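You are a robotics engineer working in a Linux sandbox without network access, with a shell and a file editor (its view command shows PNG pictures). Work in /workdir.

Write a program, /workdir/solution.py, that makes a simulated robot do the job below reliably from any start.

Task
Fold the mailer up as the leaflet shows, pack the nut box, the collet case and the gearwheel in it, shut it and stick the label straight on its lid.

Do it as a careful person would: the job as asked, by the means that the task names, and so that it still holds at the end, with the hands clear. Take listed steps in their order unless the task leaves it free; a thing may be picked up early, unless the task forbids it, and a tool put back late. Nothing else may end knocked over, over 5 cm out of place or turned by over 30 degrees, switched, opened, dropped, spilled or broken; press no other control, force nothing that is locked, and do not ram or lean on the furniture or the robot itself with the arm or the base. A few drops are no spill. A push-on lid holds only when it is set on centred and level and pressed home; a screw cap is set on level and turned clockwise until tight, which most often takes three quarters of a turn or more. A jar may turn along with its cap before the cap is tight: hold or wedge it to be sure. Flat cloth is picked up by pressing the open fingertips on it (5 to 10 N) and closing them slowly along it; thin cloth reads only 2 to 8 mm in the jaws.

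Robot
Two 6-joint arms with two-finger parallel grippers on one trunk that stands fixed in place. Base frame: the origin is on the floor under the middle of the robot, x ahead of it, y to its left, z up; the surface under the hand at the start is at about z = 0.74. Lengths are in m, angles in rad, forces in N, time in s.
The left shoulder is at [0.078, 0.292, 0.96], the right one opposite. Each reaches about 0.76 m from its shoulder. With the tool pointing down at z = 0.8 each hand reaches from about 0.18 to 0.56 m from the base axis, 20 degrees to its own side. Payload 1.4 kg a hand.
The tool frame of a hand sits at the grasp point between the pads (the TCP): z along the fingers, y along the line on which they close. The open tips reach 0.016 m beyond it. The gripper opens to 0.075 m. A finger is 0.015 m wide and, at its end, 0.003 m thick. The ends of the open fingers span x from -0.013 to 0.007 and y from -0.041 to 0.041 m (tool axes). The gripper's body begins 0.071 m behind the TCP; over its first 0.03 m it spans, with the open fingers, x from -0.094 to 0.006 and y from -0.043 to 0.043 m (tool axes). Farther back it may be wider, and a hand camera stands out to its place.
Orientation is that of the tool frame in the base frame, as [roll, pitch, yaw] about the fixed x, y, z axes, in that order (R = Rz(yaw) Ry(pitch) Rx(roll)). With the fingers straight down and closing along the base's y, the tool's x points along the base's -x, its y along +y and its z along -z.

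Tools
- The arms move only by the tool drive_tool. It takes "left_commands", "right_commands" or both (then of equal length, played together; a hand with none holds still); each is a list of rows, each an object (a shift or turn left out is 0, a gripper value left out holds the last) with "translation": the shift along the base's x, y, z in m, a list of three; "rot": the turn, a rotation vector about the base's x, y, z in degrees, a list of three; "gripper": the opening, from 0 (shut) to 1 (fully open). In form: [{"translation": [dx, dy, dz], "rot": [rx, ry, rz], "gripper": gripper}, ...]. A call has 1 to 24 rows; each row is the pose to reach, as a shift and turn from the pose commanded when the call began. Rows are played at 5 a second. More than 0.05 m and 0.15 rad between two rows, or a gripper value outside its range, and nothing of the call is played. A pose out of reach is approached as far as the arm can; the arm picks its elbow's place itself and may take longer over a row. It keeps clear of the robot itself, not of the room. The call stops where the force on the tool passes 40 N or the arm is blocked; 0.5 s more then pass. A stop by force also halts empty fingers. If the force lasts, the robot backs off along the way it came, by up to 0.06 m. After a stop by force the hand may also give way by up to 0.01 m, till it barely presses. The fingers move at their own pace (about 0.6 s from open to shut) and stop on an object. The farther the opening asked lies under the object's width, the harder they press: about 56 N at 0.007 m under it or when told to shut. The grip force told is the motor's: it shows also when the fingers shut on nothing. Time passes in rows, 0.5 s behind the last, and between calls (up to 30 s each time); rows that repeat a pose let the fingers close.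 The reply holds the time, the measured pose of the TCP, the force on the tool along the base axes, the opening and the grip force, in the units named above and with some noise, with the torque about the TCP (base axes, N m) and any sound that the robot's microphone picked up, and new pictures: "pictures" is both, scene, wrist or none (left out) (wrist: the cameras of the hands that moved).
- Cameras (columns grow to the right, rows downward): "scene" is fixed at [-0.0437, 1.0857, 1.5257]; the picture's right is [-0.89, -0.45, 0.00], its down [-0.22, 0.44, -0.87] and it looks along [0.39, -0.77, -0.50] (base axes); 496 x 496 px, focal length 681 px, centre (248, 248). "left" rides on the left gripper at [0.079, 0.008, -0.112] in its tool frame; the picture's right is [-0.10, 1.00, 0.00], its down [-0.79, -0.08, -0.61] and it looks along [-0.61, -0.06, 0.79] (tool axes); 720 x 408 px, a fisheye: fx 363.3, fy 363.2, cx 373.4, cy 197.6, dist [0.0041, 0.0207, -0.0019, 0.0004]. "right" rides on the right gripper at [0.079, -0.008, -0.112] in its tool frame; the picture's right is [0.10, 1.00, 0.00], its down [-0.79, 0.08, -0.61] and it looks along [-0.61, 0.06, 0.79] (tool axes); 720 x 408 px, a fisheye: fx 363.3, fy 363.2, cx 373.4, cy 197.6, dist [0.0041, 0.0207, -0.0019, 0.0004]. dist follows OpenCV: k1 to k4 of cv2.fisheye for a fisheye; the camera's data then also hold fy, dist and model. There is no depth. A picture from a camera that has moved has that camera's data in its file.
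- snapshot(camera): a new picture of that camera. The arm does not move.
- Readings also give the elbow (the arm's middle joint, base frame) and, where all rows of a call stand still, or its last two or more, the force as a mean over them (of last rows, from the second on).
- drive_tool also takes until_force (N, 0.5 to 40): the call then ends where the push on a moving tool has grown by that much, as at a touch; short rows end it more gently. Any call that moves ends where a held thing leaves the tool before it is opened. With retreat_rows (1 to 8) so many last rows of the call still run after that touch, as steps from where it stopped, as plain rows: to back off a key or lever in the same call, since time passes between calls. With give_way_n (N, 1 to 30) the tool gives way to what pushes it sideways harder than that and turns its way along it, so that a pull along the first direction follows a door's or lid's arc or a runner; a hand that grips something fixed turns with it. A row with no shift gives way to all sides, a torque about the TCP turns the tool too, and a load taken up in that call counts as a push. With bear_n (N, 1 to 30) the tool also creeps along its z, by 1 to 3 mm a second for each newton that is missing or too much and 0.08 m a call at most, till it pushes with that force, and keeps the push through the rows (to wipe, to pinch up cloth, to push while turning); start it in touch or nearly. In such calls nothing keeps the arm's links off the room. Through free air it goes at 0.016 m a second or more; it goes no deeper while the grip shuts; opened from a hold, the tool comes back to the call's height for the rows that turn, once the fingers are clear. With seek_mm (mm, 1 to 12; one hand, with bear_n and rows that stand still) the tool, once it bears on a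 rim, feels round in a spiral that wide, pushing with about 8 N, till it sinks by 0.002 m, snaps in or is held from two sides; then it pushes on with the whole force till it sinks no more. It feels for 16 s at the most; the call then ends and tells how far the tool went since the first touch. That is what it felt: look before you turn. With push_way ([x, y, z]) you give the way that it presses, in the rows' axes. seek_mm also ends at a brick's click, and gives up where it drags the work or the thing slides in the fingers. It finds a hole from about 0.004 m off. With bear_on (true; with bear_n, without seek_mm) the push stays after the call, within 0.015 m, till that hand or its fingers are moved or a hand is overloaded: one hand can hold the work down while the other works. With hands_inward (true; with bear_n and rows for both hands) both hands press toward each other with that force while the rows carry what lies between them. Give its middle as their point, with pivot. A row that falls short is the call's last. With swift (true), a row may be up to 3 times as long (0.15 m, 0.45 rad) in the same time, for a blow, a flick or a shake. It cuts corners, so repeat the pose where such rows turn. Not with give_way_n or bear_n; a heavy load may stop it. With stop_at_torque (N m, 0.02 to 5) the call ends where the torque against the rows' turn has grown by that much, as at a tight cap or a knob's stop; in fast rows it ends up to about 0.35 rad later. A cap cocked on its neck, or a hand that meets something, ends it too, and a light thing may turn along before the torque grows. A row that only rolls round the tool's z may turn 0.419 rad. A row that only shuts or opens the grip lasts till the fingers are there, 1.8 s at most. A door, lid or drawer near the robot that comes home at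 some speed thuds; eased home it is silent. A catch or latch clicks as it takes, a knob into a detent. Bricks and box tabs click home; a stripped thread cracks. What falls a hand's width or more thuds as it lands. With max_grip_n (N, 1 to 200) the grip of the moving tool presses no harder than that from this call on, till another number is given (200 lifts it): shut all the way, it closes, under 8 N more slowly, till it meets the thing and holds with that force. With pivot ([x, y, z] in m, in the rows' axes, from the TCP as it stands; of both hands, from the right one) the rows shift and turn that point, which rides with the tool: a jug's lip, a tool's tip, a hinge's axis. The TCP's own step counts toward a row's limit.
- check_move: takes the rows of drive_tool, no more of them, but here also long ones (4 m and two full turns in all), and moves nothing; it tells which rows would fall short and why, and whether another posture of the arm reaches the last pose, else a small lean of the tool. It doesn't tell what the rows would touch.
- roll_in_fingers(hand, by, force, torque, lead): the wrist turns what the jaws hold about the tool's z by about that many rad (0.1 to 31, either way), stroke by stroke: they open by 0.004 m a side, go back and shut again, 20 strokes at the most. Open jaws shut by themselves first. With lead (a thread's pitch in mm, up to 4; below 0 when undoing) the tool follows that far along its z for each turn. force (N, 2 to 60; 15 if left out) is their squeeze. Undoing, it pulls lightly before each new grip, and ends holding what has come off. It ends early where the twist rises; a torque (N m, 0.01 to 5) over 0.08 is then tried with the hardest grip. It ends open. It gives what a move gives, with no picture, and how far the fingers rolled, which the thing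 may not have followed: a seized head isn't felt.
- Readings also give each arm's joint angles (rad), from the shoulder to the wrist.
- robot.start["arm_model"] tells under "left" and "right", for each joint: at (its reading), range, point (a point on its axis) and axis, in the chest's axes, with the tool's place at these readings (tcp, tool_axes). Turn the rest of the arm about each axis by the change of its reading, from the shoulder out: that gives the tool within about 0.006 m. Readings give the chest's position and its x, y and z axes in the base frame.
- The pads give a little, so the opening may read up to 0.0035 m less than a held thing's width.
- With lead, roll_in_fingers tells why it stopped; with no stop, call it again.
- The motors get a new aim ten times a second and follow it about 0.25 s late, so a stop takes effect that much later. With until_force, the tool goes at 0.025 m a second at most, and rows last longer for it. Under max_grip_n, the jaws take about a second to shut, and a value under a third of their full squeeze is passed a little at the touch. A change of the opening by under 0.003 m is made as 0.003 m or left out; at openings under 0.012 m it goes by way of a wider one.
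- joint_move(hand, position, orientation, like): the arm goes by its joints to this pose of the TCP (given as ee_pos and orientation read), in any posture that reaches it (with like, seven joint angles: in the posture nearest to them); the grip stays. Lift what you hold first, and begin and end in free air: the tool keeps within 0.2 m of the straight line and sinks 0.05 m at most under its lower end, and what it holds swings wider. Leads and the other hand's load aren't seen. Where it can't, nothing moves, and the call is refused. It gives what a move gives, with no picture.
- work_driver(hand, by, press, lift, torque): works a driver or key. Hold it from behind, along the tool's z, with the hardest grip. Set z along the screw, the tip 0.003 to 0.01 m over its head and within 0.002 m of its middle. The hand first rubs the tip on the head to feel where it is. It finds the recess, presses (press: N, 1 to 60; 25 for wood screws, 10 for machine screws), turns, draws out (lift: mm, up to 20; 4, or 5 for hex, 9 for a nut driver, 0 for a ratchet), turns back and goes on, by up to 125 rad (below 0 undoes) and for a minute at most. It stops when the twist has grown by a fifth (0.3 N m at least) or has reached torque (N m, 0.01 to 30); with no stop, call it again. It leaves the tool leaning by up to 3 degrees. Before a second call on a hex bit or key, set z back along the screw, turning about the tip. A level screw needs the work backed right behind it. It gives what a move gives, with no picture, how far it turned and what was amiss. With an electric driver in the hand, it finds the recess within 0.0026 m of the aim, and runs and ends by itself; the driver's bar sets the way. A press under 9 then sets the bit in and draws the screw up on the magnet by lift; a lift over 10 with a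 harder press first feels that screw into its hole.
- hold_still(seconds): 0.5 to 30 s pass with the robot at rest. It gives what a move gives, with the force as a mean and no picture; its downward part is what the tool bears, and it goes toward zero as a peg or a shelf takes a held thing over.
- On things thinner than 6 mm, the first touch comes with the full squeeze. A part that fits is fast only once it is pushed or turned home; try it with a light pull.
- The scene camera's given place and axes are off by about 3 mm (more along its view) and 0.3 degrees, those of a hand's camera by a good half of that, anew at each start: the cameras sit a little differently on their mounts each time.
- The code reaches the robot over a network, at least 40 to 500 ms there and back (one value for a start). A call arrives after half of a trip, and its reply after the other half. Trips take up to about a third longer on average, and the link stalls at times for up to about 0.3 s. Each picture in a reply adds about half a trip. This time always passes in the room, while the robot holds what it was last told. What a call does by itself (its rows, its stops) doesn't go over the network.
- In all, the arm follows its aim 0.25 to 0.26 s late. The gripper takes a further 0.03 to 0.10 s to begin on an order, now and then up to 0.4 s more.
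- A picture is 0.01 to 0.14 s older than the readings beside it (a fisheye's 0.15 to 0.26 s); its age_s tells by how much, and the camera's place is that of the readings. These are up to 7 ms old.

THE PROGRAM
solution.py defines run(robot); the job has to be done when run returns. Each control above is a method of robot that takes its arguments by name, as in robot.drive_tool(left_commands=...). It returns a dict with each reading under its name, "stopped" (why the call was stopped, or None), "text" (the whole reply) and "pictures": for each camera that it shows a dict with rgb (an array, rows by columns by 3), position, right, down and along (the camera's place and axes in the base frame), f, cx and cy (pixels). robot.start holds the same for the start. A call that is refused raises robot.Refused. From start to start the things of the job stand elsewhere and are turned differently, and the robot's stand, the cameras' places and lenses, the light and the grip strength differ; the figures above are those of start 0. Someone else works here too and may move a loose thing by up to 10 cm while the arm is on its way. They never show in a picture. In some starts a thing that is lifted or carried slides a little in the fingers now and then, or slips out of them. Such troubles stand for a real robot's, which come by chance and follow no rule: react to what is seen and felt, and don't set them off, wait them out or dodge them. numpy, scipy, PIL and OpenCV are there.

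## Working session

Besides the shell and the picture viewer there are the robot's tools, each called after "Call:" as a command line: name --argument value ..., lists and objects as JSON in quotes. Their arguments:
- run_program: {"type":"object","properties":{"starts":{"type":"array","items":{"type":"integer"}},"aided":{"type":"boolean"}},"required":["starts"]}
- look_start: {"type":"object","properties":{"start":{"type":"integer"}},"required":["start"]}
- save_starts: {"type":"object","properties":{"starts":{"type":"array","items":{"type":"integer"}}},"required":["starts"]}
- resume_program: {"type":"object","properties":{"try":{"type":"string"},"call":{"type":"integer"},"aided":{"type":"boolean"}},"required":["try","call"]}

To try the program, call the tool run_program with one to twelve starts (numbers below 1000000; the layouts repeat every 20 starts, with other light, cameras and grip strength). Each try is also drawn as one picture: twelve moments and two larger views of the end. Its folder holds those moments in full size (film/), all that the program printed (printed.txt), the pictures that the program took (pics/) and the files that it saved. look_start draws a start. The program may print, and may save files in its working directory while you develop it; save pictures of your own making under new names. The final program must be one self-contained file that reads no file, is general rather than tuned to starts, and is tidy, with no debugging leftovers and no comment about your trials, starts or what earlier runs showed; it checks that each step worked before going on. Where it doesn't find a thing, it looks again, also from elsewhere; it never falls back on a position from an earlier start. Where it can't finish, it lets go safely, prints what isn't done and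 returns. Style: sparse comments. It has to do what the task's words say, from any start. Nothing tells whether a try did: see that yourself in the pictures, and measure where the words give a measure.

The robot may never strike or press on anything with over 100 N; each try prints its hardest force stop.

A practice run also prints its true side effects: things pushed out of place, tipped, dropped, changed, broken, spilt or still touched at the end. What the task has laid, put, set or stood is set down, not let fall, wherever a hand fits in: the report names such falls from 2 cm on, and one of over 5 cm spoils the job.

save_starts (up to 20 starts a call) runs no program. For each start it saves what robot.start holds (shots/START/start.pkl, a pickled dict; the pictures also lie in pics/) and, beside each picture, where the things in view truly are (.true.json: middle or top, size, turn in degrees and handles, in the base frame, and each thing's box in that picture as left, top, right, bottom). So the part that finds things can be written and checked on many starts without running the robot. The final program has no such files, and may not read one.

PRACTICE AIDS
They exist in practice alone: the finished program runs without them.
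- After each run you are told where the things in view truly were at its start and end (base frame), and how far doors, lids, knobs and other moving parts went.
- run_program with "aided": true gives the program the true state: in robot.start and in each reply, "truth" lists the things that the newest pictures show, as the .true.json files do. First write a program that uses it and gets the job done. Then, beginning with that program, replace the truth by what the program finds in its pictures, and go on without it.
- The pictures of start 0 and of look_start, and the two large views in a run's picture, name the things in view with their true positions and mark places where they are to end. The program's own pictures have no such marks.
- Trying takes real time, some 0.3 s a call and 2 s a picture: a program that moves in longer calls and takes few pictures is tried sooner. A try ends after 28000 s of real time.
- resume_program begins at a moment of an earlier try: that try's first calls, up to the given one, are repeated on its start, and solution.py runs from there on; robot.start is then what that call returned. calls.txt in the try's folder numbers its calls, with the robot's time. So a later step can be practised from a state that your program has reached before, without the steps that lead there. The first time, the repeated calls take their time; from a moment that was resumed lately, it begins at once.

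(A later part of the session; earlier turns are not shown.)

Call:
resume_program --try "006_start9" --call 12 --aided true

```text
start 9: the program ran to its end; ended at 71 s after 46 calls; force stops 0; side effects: none; picture: runs/021_start9/film.png
truly, at the start (base frame, m): mailer middle [0.38, -0.086, 0.741], turned -84.0 degrees; nut box middle [0.446, 0.284, 0.748], turned 22.0 degrees; mailer inside top [0.384, -0.085, 0.743], turned -84.0 degrees; collet case middle [0.367, 0.377, 0.748], turned -94.0 degrees; gearwheel middle [0.304, 0.219, 0.748], turned -131.0 degrees; label middle [0.56, -0.28, 0.806], turned -90.0 degrees; mailer left inner wall middle [0.36, 0.1, 0.741], turned to -0.0 degrees (shut 90.0, open 0.0); mailer front wall middle [0.296, -0.095, 0.741], turned to 0.0 degrees (shut 90.0, open 0.0); mailer left wall top middle [0.364, 0.065, 0.741], turned to -0.0 degrees (shut 90.0, open 0.0); mailer left front ear middle [0.287, 0.007, 0.741], turned to -0.0 degrees (shut 90.0, open 0.0); mailer left outer wall middle [0.367, 0.03, 0.741], turned to -0.0 degrees (shut 90.0, open 0.0); mailer right front ear middle [0.308, -0.197, 0.741], turned to -0.0 degrees (shut 90.0, open 0.0); mailer left back ear middle [0.451, 0.025, 0.741], turned to 0.0 degrees (shut 90.0, open 0.0); mailer right outer wall middle [0.392, -0.201, 0.741], turned to -0.0 degrees (shut 90.0, open 0.0); mailer back wall middle [0.463, -0.077, 0.741], turned to -0.0 degrees (shut 90.0, open 0.0); leaflet middle [0.634, 0.293, 0.873], turned -91.0 degrees
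truly, at the end (base frame, m): mailer middle [0.375, -0.087, 0.742], turned -84.0 degrees; nut box middle [0.446, 0.284, 0.748], turned 22.0 degrees; mailer inside top [0.379, -0.086, 0.743], turned -84.0 degrees; collet case middle [0.367, 0.377, 0.748], turned -94.0 degrees; gearwheel middle [0.304, 0.219, 0.748], turned -131.0 degrees; label middle [0.56, -0.28, 0.806], turned -90.0 degrees; mailer front wall middle [0.292, -0.095, 0.742], turned to 0.0 degrees (shut 90.0, open 0.0); mailer back wall middle [0.459, -0.078, 0.742], turned to 0.0 degrees (shut 90.0, open 0.0); mailer right outer wall middle [0.387, -0.202, 0.742], turned to 0.0 degrees (shut 90.0, open 0.0); mailer right front ear middle [0.303, -0.197, 0.742], turned to 0.0 degrees (shut 90.0, open 0.0); mailer left outer wall middle [0.363, 0.029, 0.742], turned to 0.0 degrees (shut 90.0, open 0.0); mailer left front ear middle [0.282, 0.007, 0.742], turned to 0.0 degrees (shut 90.0, open 0.0); mailer right back ear middle [0.468, -0.18, 0.742], turned to 0.0 degrees (shut 90.0, open 0.0); mailer right wall top middle [0.391, -0.238, 0.742], turned to -0.0 degrees (shut 90.0, open 0.0); mailer left back ear middle [0.446, 0.024, 0.742], turned to 0.0 degrees (shut 90.0, open 0.0); mailer left wall top middle [0.359, 0.064, 0.742], turned to -0.0 degrees (shut 90.0, open 0.0)
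truly, parts that move: mailer left inner wall turns from 90 (shut) to 0 (open) degrees: -0 at the start, -0 to -0 on the way, -0 at the end; mailer front wall turns from 90 (shut) to 0 (open) degrees: 0 at the start, 0 to 0 on the way, 0 at the end; mailer left wall top turns from 90 (shut) to 0 (open) degrees: -0 at the start, -0 to -0 on the way, -0 at the end; mailer left front ear turns from 90 (shut) to 0 (open) degrees: -0 at the start, -0 to -0 on the way, 0 at the end; mailer left outer wall turns from 90 (shut) to 0 (open) degrees: -0 at the start, -0 to -0 on the way, 0 at the end; mailer right front ear turns from 90 (shut) to 0 (open) degrees: -0 at the start, -0 to -0 on the way, 0 at the end; mailer left back ear turns from 90 (shut) to 0 (open) degrees: 0 at the start, 0 to 0 on the way, 0 at the end; mailer right outer wall turns from 90 (shut) to 0 (open) degrees: -0 at the start, -0 to -0 on the way, 0 at the end
press 8 0 75 0 n=16 tip [-0.3 -0.5 -0.4] lag [0.3 0.5 3.4] F [-0.2  0.2 -6.4] op 75.0 g 0.0 rot [ 0.1 -0.  -0.1] | M [0.38, -0.086, 0.741] -84.0 0
pull 0.4 n=18 tip [-8.1  0.6 -0.1] lag [ 0.  -0.4  3.1] F [-3.2  0.1 -6.6] op 75.0 g 0.1 rot [ 0.5  0.2 -0.2] | M [0.379, -0.086, 0.741] -84.0 0
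pull 0.7 n=20 tip [-13.9  -0.   -0.1] lag [5.5 0.  2.9] F [-5.1  0.2 -6.8] op 75.0 g 0.1 rot [-0.1  1.2  0.7] | M [0.379, -0.086, 0.741] -84.0 0
pull 1.0 n=22 tip [-34.4  -4.1   0.4] lag [25.   3.8  1.7] F [-5.7  0.  -7.4] op 75.0 g 0.0 rot [-1.2  5.1  0.9] | M [0.377, -0.086, 0.741] -84.0 0
F [ 0.377 -0.086] 6.0 True
press 16 0 75 0 n=29 tip [-1.3  0.1 -1.7] lag [ 1.2 -0.1  4.6] F [ -0.1   0.4 -14. ] op 74.8 g 0.0 rot [ 0.2  0.3 -0. ] | M [0.377, -0.086, 0.741] -84.0 0
pull 0.4 n=31 tip [-6.4  2.1 -1.4] lag [-1.5 -1.8  4.3] F [ -6.6   0.3 -13.9] op 74.8 g 0.1 rot [ 0.9 -0.1  0.1] | M [0.377, -0.086, 0.741] -84.0 0
pull 0.7 n=33 tip [-26.4  -1.2  -2.7] lag [17.3  1.   5. ] F [-10.2   0.2 -13.9] op 75.0 g 0.1 rot [-1.   3.4  1.7] | M [0.376, -0.086, 0.741] -84.0 0
F [ 0.376 -0.086] 6.0 True
press 8 25 75 0 n=40 tip [-18.9  25.8  14.5] lag [-2.9  0.1  3.4] F [-0.2  0.5 -6.8] op 74.6 g 0.1 rot [-0.3 -0.7  0.4] | M [0.376, -0.086, 0.741] -84.0 0
pull 0.4 n=42 tip [-23.1  27.2  14.6] lag [-6.4 -1.1  3.2] F [-3.8  0.2 -6.8] op 75.0 g 0.1 rot [ 0.4 -1.7  0.4] | M [0.376, -0.086, 0.741] -84.0 0
pull 0.7 n=44 tip [-45.2  23.1  15.9] lag [14.5  2.7  1.6] F [-4.2  0.2 -6.5] op 75.0 g 0.1 rot [-0.9  3.2 -0.3] | M [0.375, -0.087, 0.741] -84.0 0
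F [ 0.375 -0.087] 6.0 True
press 8 0 0 30 n=51 tip [-4.3 -2.9  0.8] lag [4.1 2.8 1.7] F [ 0.7  1.  -8.9] op 0.0 g 38.7 rot [-0.7  1.  -0.1] | M [0.375, -0.087, 0.741] -84.0 0
pull 0.4 n=53 tip [-9.7 -2.1  0.2] lag [1.7 2.1 2.2] F [-3.8 -0.  -6.7] op 0.0 g 38.4 rot [-0.3  0.1  0.3] | M [0.375, -0.087, 0.741] -84.0 0
pull 0.7 n=55 tip [-15.7  -2.4  -0.4] lag [7.3 2.4 2.8] F [-4.6  0.6 -8.8] op 0.0 g 38.4 rot [-0.5  1.5  0.5] | M [0.375, -0.087, 0.741] -84.0 0
F [ 0.375 -0.087] 6.0 True
```

```bash
cd /workdir; ls dev; wc -l dev/*.py
```

```text
an1.py
an2.py
an3.py
an4.py
arm.py
base0.py
base1.py
box.py
cam.py
clear.py
cp.py
e1.py
e2.py
e3.py
e4.py
e5.py
e6.py
flat.py
kin.py
lay.py
m.py
mk
ops.py
pr
tools.py
   13 dev/an1.py
   27 dev/an2.py
   12 dev/an3.py
   20 dev/an4.py
    1 dev/arm.py
   39 dev/base0.py
  118 dev/base1.py
   30 dev/box.py
   30 dev/cam.py
   65 dev/clear.py
    2 dev/cp.py
   14 dev/e1.py
   19 dev/e2.py
   14 dev/e3.py
   24 dev/e4.py
   12 dev/e5.py
   11 dev/e6.py
   39 dev/flat.py
   42 dev/kin.py
   28 dev/lay.py
   14 dev/m.py
   57 dev/ops.py
   13 dev/tools.py
  644 total
```

```bash
cd /workdir/dev; cat kin.py cam.py box.py
```

```text
import numpy as np, cv2, math
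from scipy.spatial.transform import Rotation as Rot

def rotv(v): return Rot.from_rotvec(np.asarray(v,float)).as_matrix()
def logr(R): return Rot.from_matrix(R).as_rotvec()
def rx(a): return rotv([math.radians(a),0,0])
def ry(a): return rotv([0,math.radians(a),0])
def rz(a): return rotv([0,0,math.radians(a)])
def pose(p,R=None):
    T=np.eye(4); T[:3,3]=p
    if R is not None: T[:3,:3]=R
    return T
def inv(T): return pose(-T[:3,:3].T@T[:3,3],T[:3,:3].T)
DOWN=np.diag([-1.,1.,-1.])
J=[0,1,3,4,5,6]
class Chain:
    def __init__(s,m,chest):
        s.q0=np.array(m['at'])[J]; s.lim=np.array(m['range'])[J]
        s.pt=np.array(m['point'])[J]+chest; s.ax=np.array(m['axis'])[J]
        s.ax/=np.linalg.norm(s.ax,axis=1)[:,None]
        s.T0=pose(np.array(m['tcp'])+chest,Rot.from_matrix(np.array(m['tool_axes']).T).as_matrix())
    def fk(s,q,full=False):
        T=np.eye(4); P=[];A=[]
        for i in range(6):
            P.append(T[:3,:3]@s.pt[i]+T[:3,3]); A.append(T[:3,:3]@s.ax[i])
            R=cv2.Rodrigues(s.ax[i]*(q[i]-s.q0[i]))[0]
            T=T@pose(s.pt[i]-R@s.pt[i],R)
        T=T@s.T0
        return (T,np.array(P),np.array(A)) if full else T
    def jac(s,q):
        T,P,A=s.fk(q,True)
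        return T,np.vstack([np.cross(A,T[:3,3]-P).T,A.T])
    def ik(s,G,q,n=40):
        q=np.array(q,float)
        for _ in range(n):
            T,Jm=s.jac(q)
            e=np.r_[G[:3,3]-T[:3,3],0.2*cv2.Rodrigues(G[:3,:3]@T[:3,:3].T)[0].ravel()]
            if np.linalg.norm(e)<1e-5: break
            Jm[3:]*=0.2
            dq=np.linalg.solve(Jm.T@Jm+1e-5*np.eye(6),Jm.T@e)
            q=np.clip(q+dq/max(1,np.abs(dq).max()/0.4),s.lim[:,0],s.lim[:,1])
        return q,np.linalg.norm(e)
def cam_pose(p):
    R=np.array([p['right'],p['down'],p['along']],float).T
    u,_,vt=np.linalg.svd(R)
    return pose(p['position'],u@vt)
def project(p,X,C):
    Y=(np.asarray(X,float)-C[:3,3])@C[:3,:3]
    if p.get('model')=='fisheye':
        r=np.hypot(Y[...,0],Y[...,1])+1e-12; t=np.arctan2(r,Y[...,2]); k=p['dist']; t2=t*t
        d=t*(1+t2*(k[0]+t2*(k[1]+t2*(k[2]+t2*k[3]))))/r
        return np.stack([p['cx']+p['f']*d*Y[...,0],p['cy']+p['fy']*d*Y[...,1]],-1)
    z=np.maximum(Y[...,2],1e-3)
    return np.stack([p['cx']+p['f']*Y[...,0]/z,p['cy']+p['f']*Y[...,1]/z],-1)
def rays(p,uv,C):
    uv=np.asarray(uv,float)
    x=(uv[...,0]-p['cx'])/p['f']; y=(uv[...,1]-p['cy'])/p.get('fy',p['f'])
    if p.get('model')=='fisheye':
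        d=np.hypot(x,y)+1e-12; t=d.copy(); k=p['dist']
        for _ in range(8):
            t2=t*t; t=d/(1+t2*(k[0]+t2*(k[1]+t2*(k[2]+t2*k[3]))))
        v=np.stack([np.sin(t)*x/d,np.sin(t)*y/d,np.cos(t)],-1)
    else:
        v=np.stack([x,y,np.ones_like(x)],-1); v/=np.linalg.norm(v,axis=-1,keepdims=True)
    return v@C[:3,:3].T
def on_plane(p,uv,C,z):
    v=rays(p,uv,C); return C[:3,3]+v*((z-C[2,3])/v[...,2])[...,None]
def top_view(p,C,F,x0,x1,y0,y1,res):
    X,Y=np.meshgrid(np.arange(x1,x0,-res),np.arange(y1,y0,-res),indexing='ij')
    P=np.stack([X,Y,0*X],-1)@F[:3,:3].T+F[:3,3]
    uv=project(p,P,C).astype(np.float32)
    return cv2.remap(p['rgb'],uv[...,0],uv[...,1],cv2.INTER_CUBIC)
CARD=3.0
def _panels():
    def full(h): return h+[(x,-y) for x,y in h[::-1] if y]
    notch=[(-116.5+10*math.cos(a),10*math.sin(a)) for a in np.radians([0,30,60,90])]
    P={'base':(None,(0,0),(1,0),full([(-51.5,83.2),(51.5,83.2)])),
       'front':('base',(-51.5,0),(-1,0),full(notch+[(-116.5,80),(-51.5,80)])),
       'back':('base',(51.5,0),(1,0),full([(51.5,80),(116.5,80)])),
       'lid':('back',(116.5,0),(1,0),full([(116.5,72.5),(215.5,72.5)])),
       'flap':('lid',(215.5,0),(1,0),full([(215.5,68),(258,68),(266,65),(272,59),(275,50)]))}
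    ear=[(54.5,80),(54.5,125),(57,128),(99,128),(112,105),(114.5,80)]
    for n,s in(('L',1),('R',-1)):
        for name,parent,y,poly in(
            ('front ear','front',80,[(-x,y) for x,y in ear]),('back ear','back',80,ear),
            ('outer','base',83.2,[(-53,83.2),(-53,148.3),(53,148.3),(53,83.2)]),
            ('top','outer'+n,148.3,[(-49,148.3),(-49,155.1),(49,155.1),(49,148.3)]),
            ('inner','top'+n,155.1,[(-49,155.1),(-46.5,218.1),(-9,218.1),(-9,221),(9,221),(9,218.1),(46.5,218.1),(49,155.1)]),
            ('wing','lid',72.5,[(118.5,72.5),(121,83),(128,97),(141,113),(157,125),(165,128),(190,128),(209,72.5)])):
            P[name+n]=(parent,(0,s*y),(0,s),[(x,s*y) for x,y in poly])
    return {k:(p,np.r_[h,CARD/2]/1e3,np.array([d[1],-d[0],0.]),np.c_[np.array(poly,float),np.full(len(poly),CARD/2)]/1e3) for k,(p,h,d,poly) in P.items()}
PANELS=_panels()
def frames(F,folds):
    T={}
    for k,(parent,h,ax,_) in PANELS.items():
        if parent is None: T[k]=F; continue
        a=folds.get(k,0)
        if a:
            R=cv2.Rodrigues(ax*math.radians(a))[0]; T[k]=T[parent]@pose(h-R@h,R)
        else: T[k]=T[parent]
    return T
def apply(T,P): return np.asarray(P,float)@T[:3,:3].T+T[:3,3]
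```

```bash
cd /workdir/dev; cat base1.py ops.py
```

```text
import json,pickle,time
from scipy.optimize import least_squares
np.set_printoptions(suppress=True,precision=4,linewidth=200)
KP=np.array([80,80,80,10,10,10.])
TIP=np.array([-0.003,0,0.016])
HANDS=('left','right')
def aim(tip,yaw=0,pitch=0,roll=0,spin=0,off=TIP):
    R=rz(yaw)@ry(-pitch)@rx(roll)@rz(spin)@DOWN
    return pose(np.asarray(tip,float)-R@off+[0,0,0.009*abs(R[2,0])+0.002*abs(R[2,1])],R)
def lerp(A,B,u): return pose(A[:3,3]+(B[:3,3]-A[:3,3])*u,rotv(logr(B[:3,:3]@A[:3,:3].T)*u)@A[:3,:3])
class Bot:
    def __init__(s,robot):
        s.r=robot; s.last=robot.start
        s.ch={h:Chain(ARM[h],np.array([0,0,0.96])) for h in HANDS}
        s.cmd={h:s.read(h) for h in HANDS}
        s.dq={h:np.zeros(6) for h in HANDS}; s.mount={h:np.eye(4) for h in HANDS}
        s.goal=dict(s.cmd); s.f={h:np.zeros(3) for h in HANDS}; s.at={h:TIP for h in HANDS}; s.log=[]; s.n=0; s.calls=[]
    def q(s,h,r=None): return np.array((r or s.last)[h+'_joint angles'])[J]
    def read(s,h,r=None):
        r=r or s.last
        return pose(r[h+'_ee_pos'],Rot.from_euler('xyz',r[h+'_orientation']).as_matrix())
    def true(s,h,r=None):
        q=s.q(h,r); return s.ch[h].fk(q+s.dq[h])@inv(s.ch[h].fk(q))@s.read(h,r)
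    def tip(s,h): T=s.true(h); return T[:3,3]+T[:3,:3]@TIP-[0,0,0.009*abs(T[2,0])+0.002*abs(T[2,1])]
    def cam(s,h,r):
        if h=='scene': return cam_pose(r['pictures'][h])
        return s.true(h,r)@inv(s.read(h,r))@cam_pose(r['pictures'][h])@s.mount[h]
    def tocmd(s,h,G,q,f):
        q,e=s.ch[h].ik(G,q)
        if e>2e-3: print('  unreachable',h,G[:3,3],round(e,4),q)
        T,Jm=s.ch[h].jac(q)
        bend=Jm.T@np.r_[f,np.cross(T[:3,:3]@s.at[h],f)]/KP
        return s.ch[h].fk(q-s.dq[h]+bend)@inv(T)@G,q
    def go(s,left=None,right=None,gl=None,gr=None,step=0.03,turn=0.12,hold=0,**kw):
        G={'left':left,'right':right}; g={'left':gl,'right':gr}
        hs=[h for h in G if G[h] is not None or g[h] is not None]
        W={h:[s.goal[h]]+([s.goal[h]] if G[h] is None else G[h] if isinstance(G[h],list) else [G[h]]) for h in hs}
        m=max(len(w) for w in W.values()); P={h:[] for h in hs}
        for h in hs: W[h]+=[W[h][-1]]*(m-len(W[h]))
        for i in range(m-1):
            n=max(1,max(int(math.ceil(max(np.linalg.norm(W[h][i+1][:3,3]-W[h][i][:3,3])/step,np.linalg.norm(logr(W[h][i+1][:3,:3]@W[h][i][:3,:3].T))/turn)-1e-6)) for h in hs))
            for h in hs: P[h]+=[lerp(W[h][i],W[h][i+1],k/n) for k in range(1,n+1)]
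        for h in hs: P[h]+=[P[h][-1]]*hold
        return s.path(P,g,**kw)
    def path(s,P,g={},pictures=None,fl=None,fr=None,ramp=None,**kw):
        n=len(next(iter(P.values()))); f0=dict(s.f); f1={h:s.f[h] if f is None else np.array(f,float) for h,f in zip(HANDS,(fl,fr))}; ramp=ramp or n
        for i in range(0,n,24):
            a={}
            for h in P:
                A=s.cmd[h]; rows=[]; q=s.q(h)
                for k,G in enumerate(P[h][i:i+24]):
                    s.f[h]=f0[h]+(f1[h]-f0[h])*min(1,(i+k+1)/ramp); T,q=s.tocmd(h,G,q,s.f[h])
                    row={'translation':(T[:3,3]-A[:3,3]).tolist(),'rot':np.degrees(logr(T[:3,:3]@A[:3,:3].T)).tolist()}
                    if g.get(h) is not None: row['gripper']=float(g[h] if np.isscalar(g[h]) else g[h][i+k])
                    rows.append(row)
                a[h+'_commands']=rows; s.cmd[h]=T; s.goal[h]=G
            if pictures and i+24>=n: a['pictures']=pictures
            s.last=s.r.drive_tool(**a,**kw); s.n+=1
            extra=[l for l in s.last['text'].split('\n') if l.split(':')[0] not in s.r.start and 'mean force' not in l and 'allow a turn' not in l]
            s.calls.append((a,kw,{k:v for k,v in s.last.items() if k!='pictures'},dict(s.cmd)))
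            if extra: print('  TEXT',s.n,extra)
            short=[h for h in P if any(l.startswith(h+' hand') for l in extra)]
            if s.last['stopped'] or short:
                if s.last['stopped']: print('  STOP',s.last['stopped'])
                for h in P: s.cmd[h]=s.read(h); s.goal[h]=s.true(h); s.f[h]=np.zeros(3)
                break
        if pictures: s.keep(s.last)
        return s.last
    def push(s,h):
        q=s.ch[h].ik(s.read(h),s.q(h))[0]; tau=KP*(s.ch[h].ik(s.cmd[h],q)[0]-q); T,Jm=s.ch[h].jac(q)
        A=(Jm[:3]+np.cross(Jm[3:].T,T[:3,:3]@s.at[h]).T).T; w=1/np.array([.3,.3,.3,.06,.06,.06])
        return np.linalg.lstsq(A*w[:,None],tau*w,rcond=None)[0]
    def keep(s,r):
        s.log.append({'truth':r.get('truth'),'T':{h:s.true(h) for h in HANDS},'pics':{c:dict(p,C=s.cam(c,r)) for c,p in r['pictures'].items()},'r':{k:v for k,v in r.items() if k!='pictures'}})
    def snap(s,c):
        r=s.r.snapshot(camera=c); s.n+=1; s.last=dict(s.last,**r); s.keep(s.last); return s.last
    def state(s):
        return dict(cmd=s.cmd,dq=s.dq,mount=s.mount,goal=s.goal,f=s.f,n=s.n)
    def tell(s,tag,h=None,F=np.eye(4),cam=None):
        if cam: s.snap(cam)
        o=f'{tag} n={s.n}'
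        for k in([h] if h else []):
            o+=f" tip {np.round(1e3*(inv(F)@np.r_[s.tip(k),1])[:3],1)} lag {np.round(1e3*F[:3,:3].T@(s.goal[k][:3,3]-s.true(k)[:3,3]),1)} F {np.round(F[:3,:3].T@s.push(k),1)} op {s.last[k+'_opening']*1e3:.1f} g {s.last[k+'_gripper_force']} rot {np.round(np.degrees(F[:3,:3].T@logr(s.true(k)[:3,:3]@s.goal[k][:3,:3].T)),1)}"
        if cam:
            for t in s.last.get('truth',[]):
                if t['name']=='mailer': o+=f" | M {t['centre']} {t['yaw']} {t['tilt']}"
                if 'now' in t and abs(t['now'])>0.5: o+=f" | {''.join(w[0] for w in t['name'].split()[1:])} {t['now']:.0f}"
        print(o)
def true_frame(truth):
    m=[t for t in truth if t['name']=='mailer'][0]
    return pose([m['centre'][0],m['centre'][1],0.74],rz(m['yaw']+90))
def calibrate(b,F):
    c=F[:3,3]; D={h:[] for h in HANDS}; F2=F@pose([0,0,0.0025])
    for h,o,sg in(('left','right',1),('right','left',-1)):
        b.go(**{o:pose([0.27,-sg*0.38,0.97],DOWN)})
        for dx,dy,z,yaw,p in[(-0.08,0.03,0.87,0,0),(-0.09,0.0,0.79,-30,20),(0,0.06,0.80,-80,15),(-0.03,0.12,0.84,-20,0)]:
            r=b.go(**{h:aim([c[0]+dx,c[1]+sg*dy,z],sg*yaw,p)},hold=2,pictures='wrist'); p=r['pictures'][h]
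            C,res,ok,uv,Hs=fit_flat(p,cam_pose(p),F2); D[h].append((b.q(h),b.read(h),inv(b.read(h))@cam_pose(p),C))
        b.go(**{h:aim([c[0]-0.03,c[1]+sg*0.15,0.9])})
    def res(x):
        o=[x[24:26]/0.001,x[26:]/0.006]; E=F@pose([x[24],x[25],0],rotv([0,0,x[26]]))@inv(F)
        for i,h in enumerate(HANDS):
            y=x[12*i:12*i+12]; o+=[y[:6]/0.03,y[6:9]/0.0012,y[9:]/0.002]
            for q,T,M,C in D[h]:
                Tt=b.ch[h].fk(q+y[:6])@inv(b.ch[h].fk(q))@T; Tm=E@C@inv(M@pose(y[6:9],rotv(y[9:])))
                o+=[(Tm[:3,3]-Tt[:3,3])*1e3,np.degrees(logr(Tm[:3,:3]@Tt[:3,:3].T))*4]
        return np.concatenate(o)
    f=least_squares(res,np.zeros(27),x_scale=1e-2); x=f.x; print('cal cost',f.cost,x[24:])
    for i,h in enumerate(HANDS):
        y=x[12*i:12*i+12]; b.dq[h]=y[:6]; b.mount[h]=pose(y[6:9],rotv(y[9:])); b.goal[h]=b.true(h)
    return F@pose([x[24],x[25],0],rotv([0,0,x[26]]))
def dump(b,name='log.pkl',**kw): pickle.dump(dict(log=b.log,calls=b.calls,state=b.state(),**kw),open(name,'wb'))

def restore(b,st):
    for k in set(st)&{'cmd','dq','mount','goal','f'}: setattr(b,k,{h:np.array(st[k][h]) for h in HANDS})
    b.n=st['n']
def checkpoint(b,name,**kw):
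    pickle.dump(dict(b.state(),**kw),open(f'cp_{name}.pkl','wb')); print('CHECKPOINT',name,b.n)
OTHER={'left':'right','right':'left'}; SIDE={'left':1,'right':-1}
def truth_frame(truth):
    m=[t for t in truth if t['name']=='mailer']
    if not m: return None
    m=m[0]; return pose([m['centre'][0],m['centre'][1],0.74],rz(m['yaw']+90))
class Job:
    def __init__(s,b,F): s.b=b; s.F=F
    def A(s,x,y,z,*a,**k): return s.F@aim(np.array([x,y,z])/1e3,*a,**k)
    def V(s,*v): return s.F[:3,:3]@v
    def go(s,h,G=None,g=None,f=None,**kw):
        a={h:G,'g'+h[0]:None if g is None else (np.array(g)/75).clip(0,1)}
        if np.ndim(a['g'+h[0]])==0 and g is not None: a['g'+h[0]]=float(a['g'+h[0]])
        if f is not None: a['f'+h[0]]=s.V(*f)
        return s.b.go(**a,**kw)
    def op(s,h): return s.b.last[h+'_opening']*1e3
    def see(s,tag,h,cam=None): s.b.tell(tag,h,s.F,cam or h)
    def locate(s,cam):
        s.b.snap(cam); F=truth_frame(s.b.last['truth'])
        if F is not None: s.F=F
        print('F',s.F[:2,3],round(math.degrees(logr(s.F[:3,:3])[2]),1),F is not None)
    def drag(s,G,h='right',press=3):
        b=s.b; b.at[h]=TIP; yaw=-SIDE[h]*40
        s.go(h,s.A(0,0,40,yaw),75,hold=1); s.go(h,s.A(0,0,4,yaw),hold=1); s.go(h,s.A(0,0,3,yaw),f=(0,0,-press),hold=1); s.see('press',h)
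        D=G@inv(s.F); s.F=G; s.go(h,D@b.goal[h],step=0.01,turn=0.05,hold=2); s.see('dragged',h)
        s.go(h,s.A(0,0,4,yaw),f=(0,0,0),hold=1); s.go(h,s.A(0,0,60,yaw),hold=1); s.locate(h)
    def front(s,h='right',y=-45):
        b=s.b; sg=-SIDE[h]
        def P(xa,za,tilt,op,w=1):
            R=ry(tilt)@rz(sg*90)@DOWN; a=np.array([-0.003,-sg*op/2e3,0.016]); b.at[h]=a*[1,w,1]
            return s.F@pose(np.array([xa,y,za])/1e3-R@a,R)
        q=b.q(h); top=0
        for t in range(0,50,2):
            q,e=b.ch[h].ik(P(-53,3,t,60),q)
            if e>5e-4 or q[3]-b.dq[h][3]>b.ch[h].lim[3,1]-0.09: break
            top=t
        print('top',top)
        s.go(h,P(-45,40,-3,75),75,hold=2); s.go(h,P(-46,8,-3,75),hold=1)
        s.go(h,P(-46,3,-3,75,0),f=(0,0,-3),hold=1)
        s.go(h,P(-47,3,-3,75,0.6),f=(0,0,-20),hold=3,ramp=3); s.see('press',h)
        for k in range(5):
            s.go(h,g=0,hold=5,max_grip_n=6); s.see('sq',h); o=s.op(h)
            if o<57 and k: break
            s.go(h,[P(-53,3,t,o) for t in np.linspace(-3,top,14)],hold=3,turn=0.07); s.see('tilt',h)
            s.go(h,g=o+8,hold=1)
            s.go(h,[P(-53,3,t,o+8) for t in np.linspace(top,0,7)],hold=1,turn=0.14); s.see('back',h)
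        for o in(50,40,30,20):
            s.go(h,P(-53,3,0,o),o,hold=2,max_grip_n=12); s.see(f'close {o}',h)
        s.go(h,P(-50,3,0,20),f=(0,0,0),hold=1); s.go(h,P(-50,14,0,20),hold=1)
        def Q(a,r=12): 
            R=ry(a-90); return s.F@pose([-0.0515,y/1e3,0.0015],R)@aim([0,0,r/1e3],sg*90)
        b.at[h]=TIP
        s.go(h,Q(90),0,hold=5,max_grip_n=30); s.see('pinch',h)
        for a in(110,125,130,135,140):
            if a-90>top+2: break
            s.go(h,Q(a),f=(0,0,-3),hold=2,turn=0.07); s.see(f'fold {a}',h)
        s.go(h,Q(85),f=(0,0,0),hold=1); s.go(h,g=30,hold=3); s.see('open',h)
        s.go(h,Q(85,90),hold=2); s.locate(h); s.see('done',h)
```

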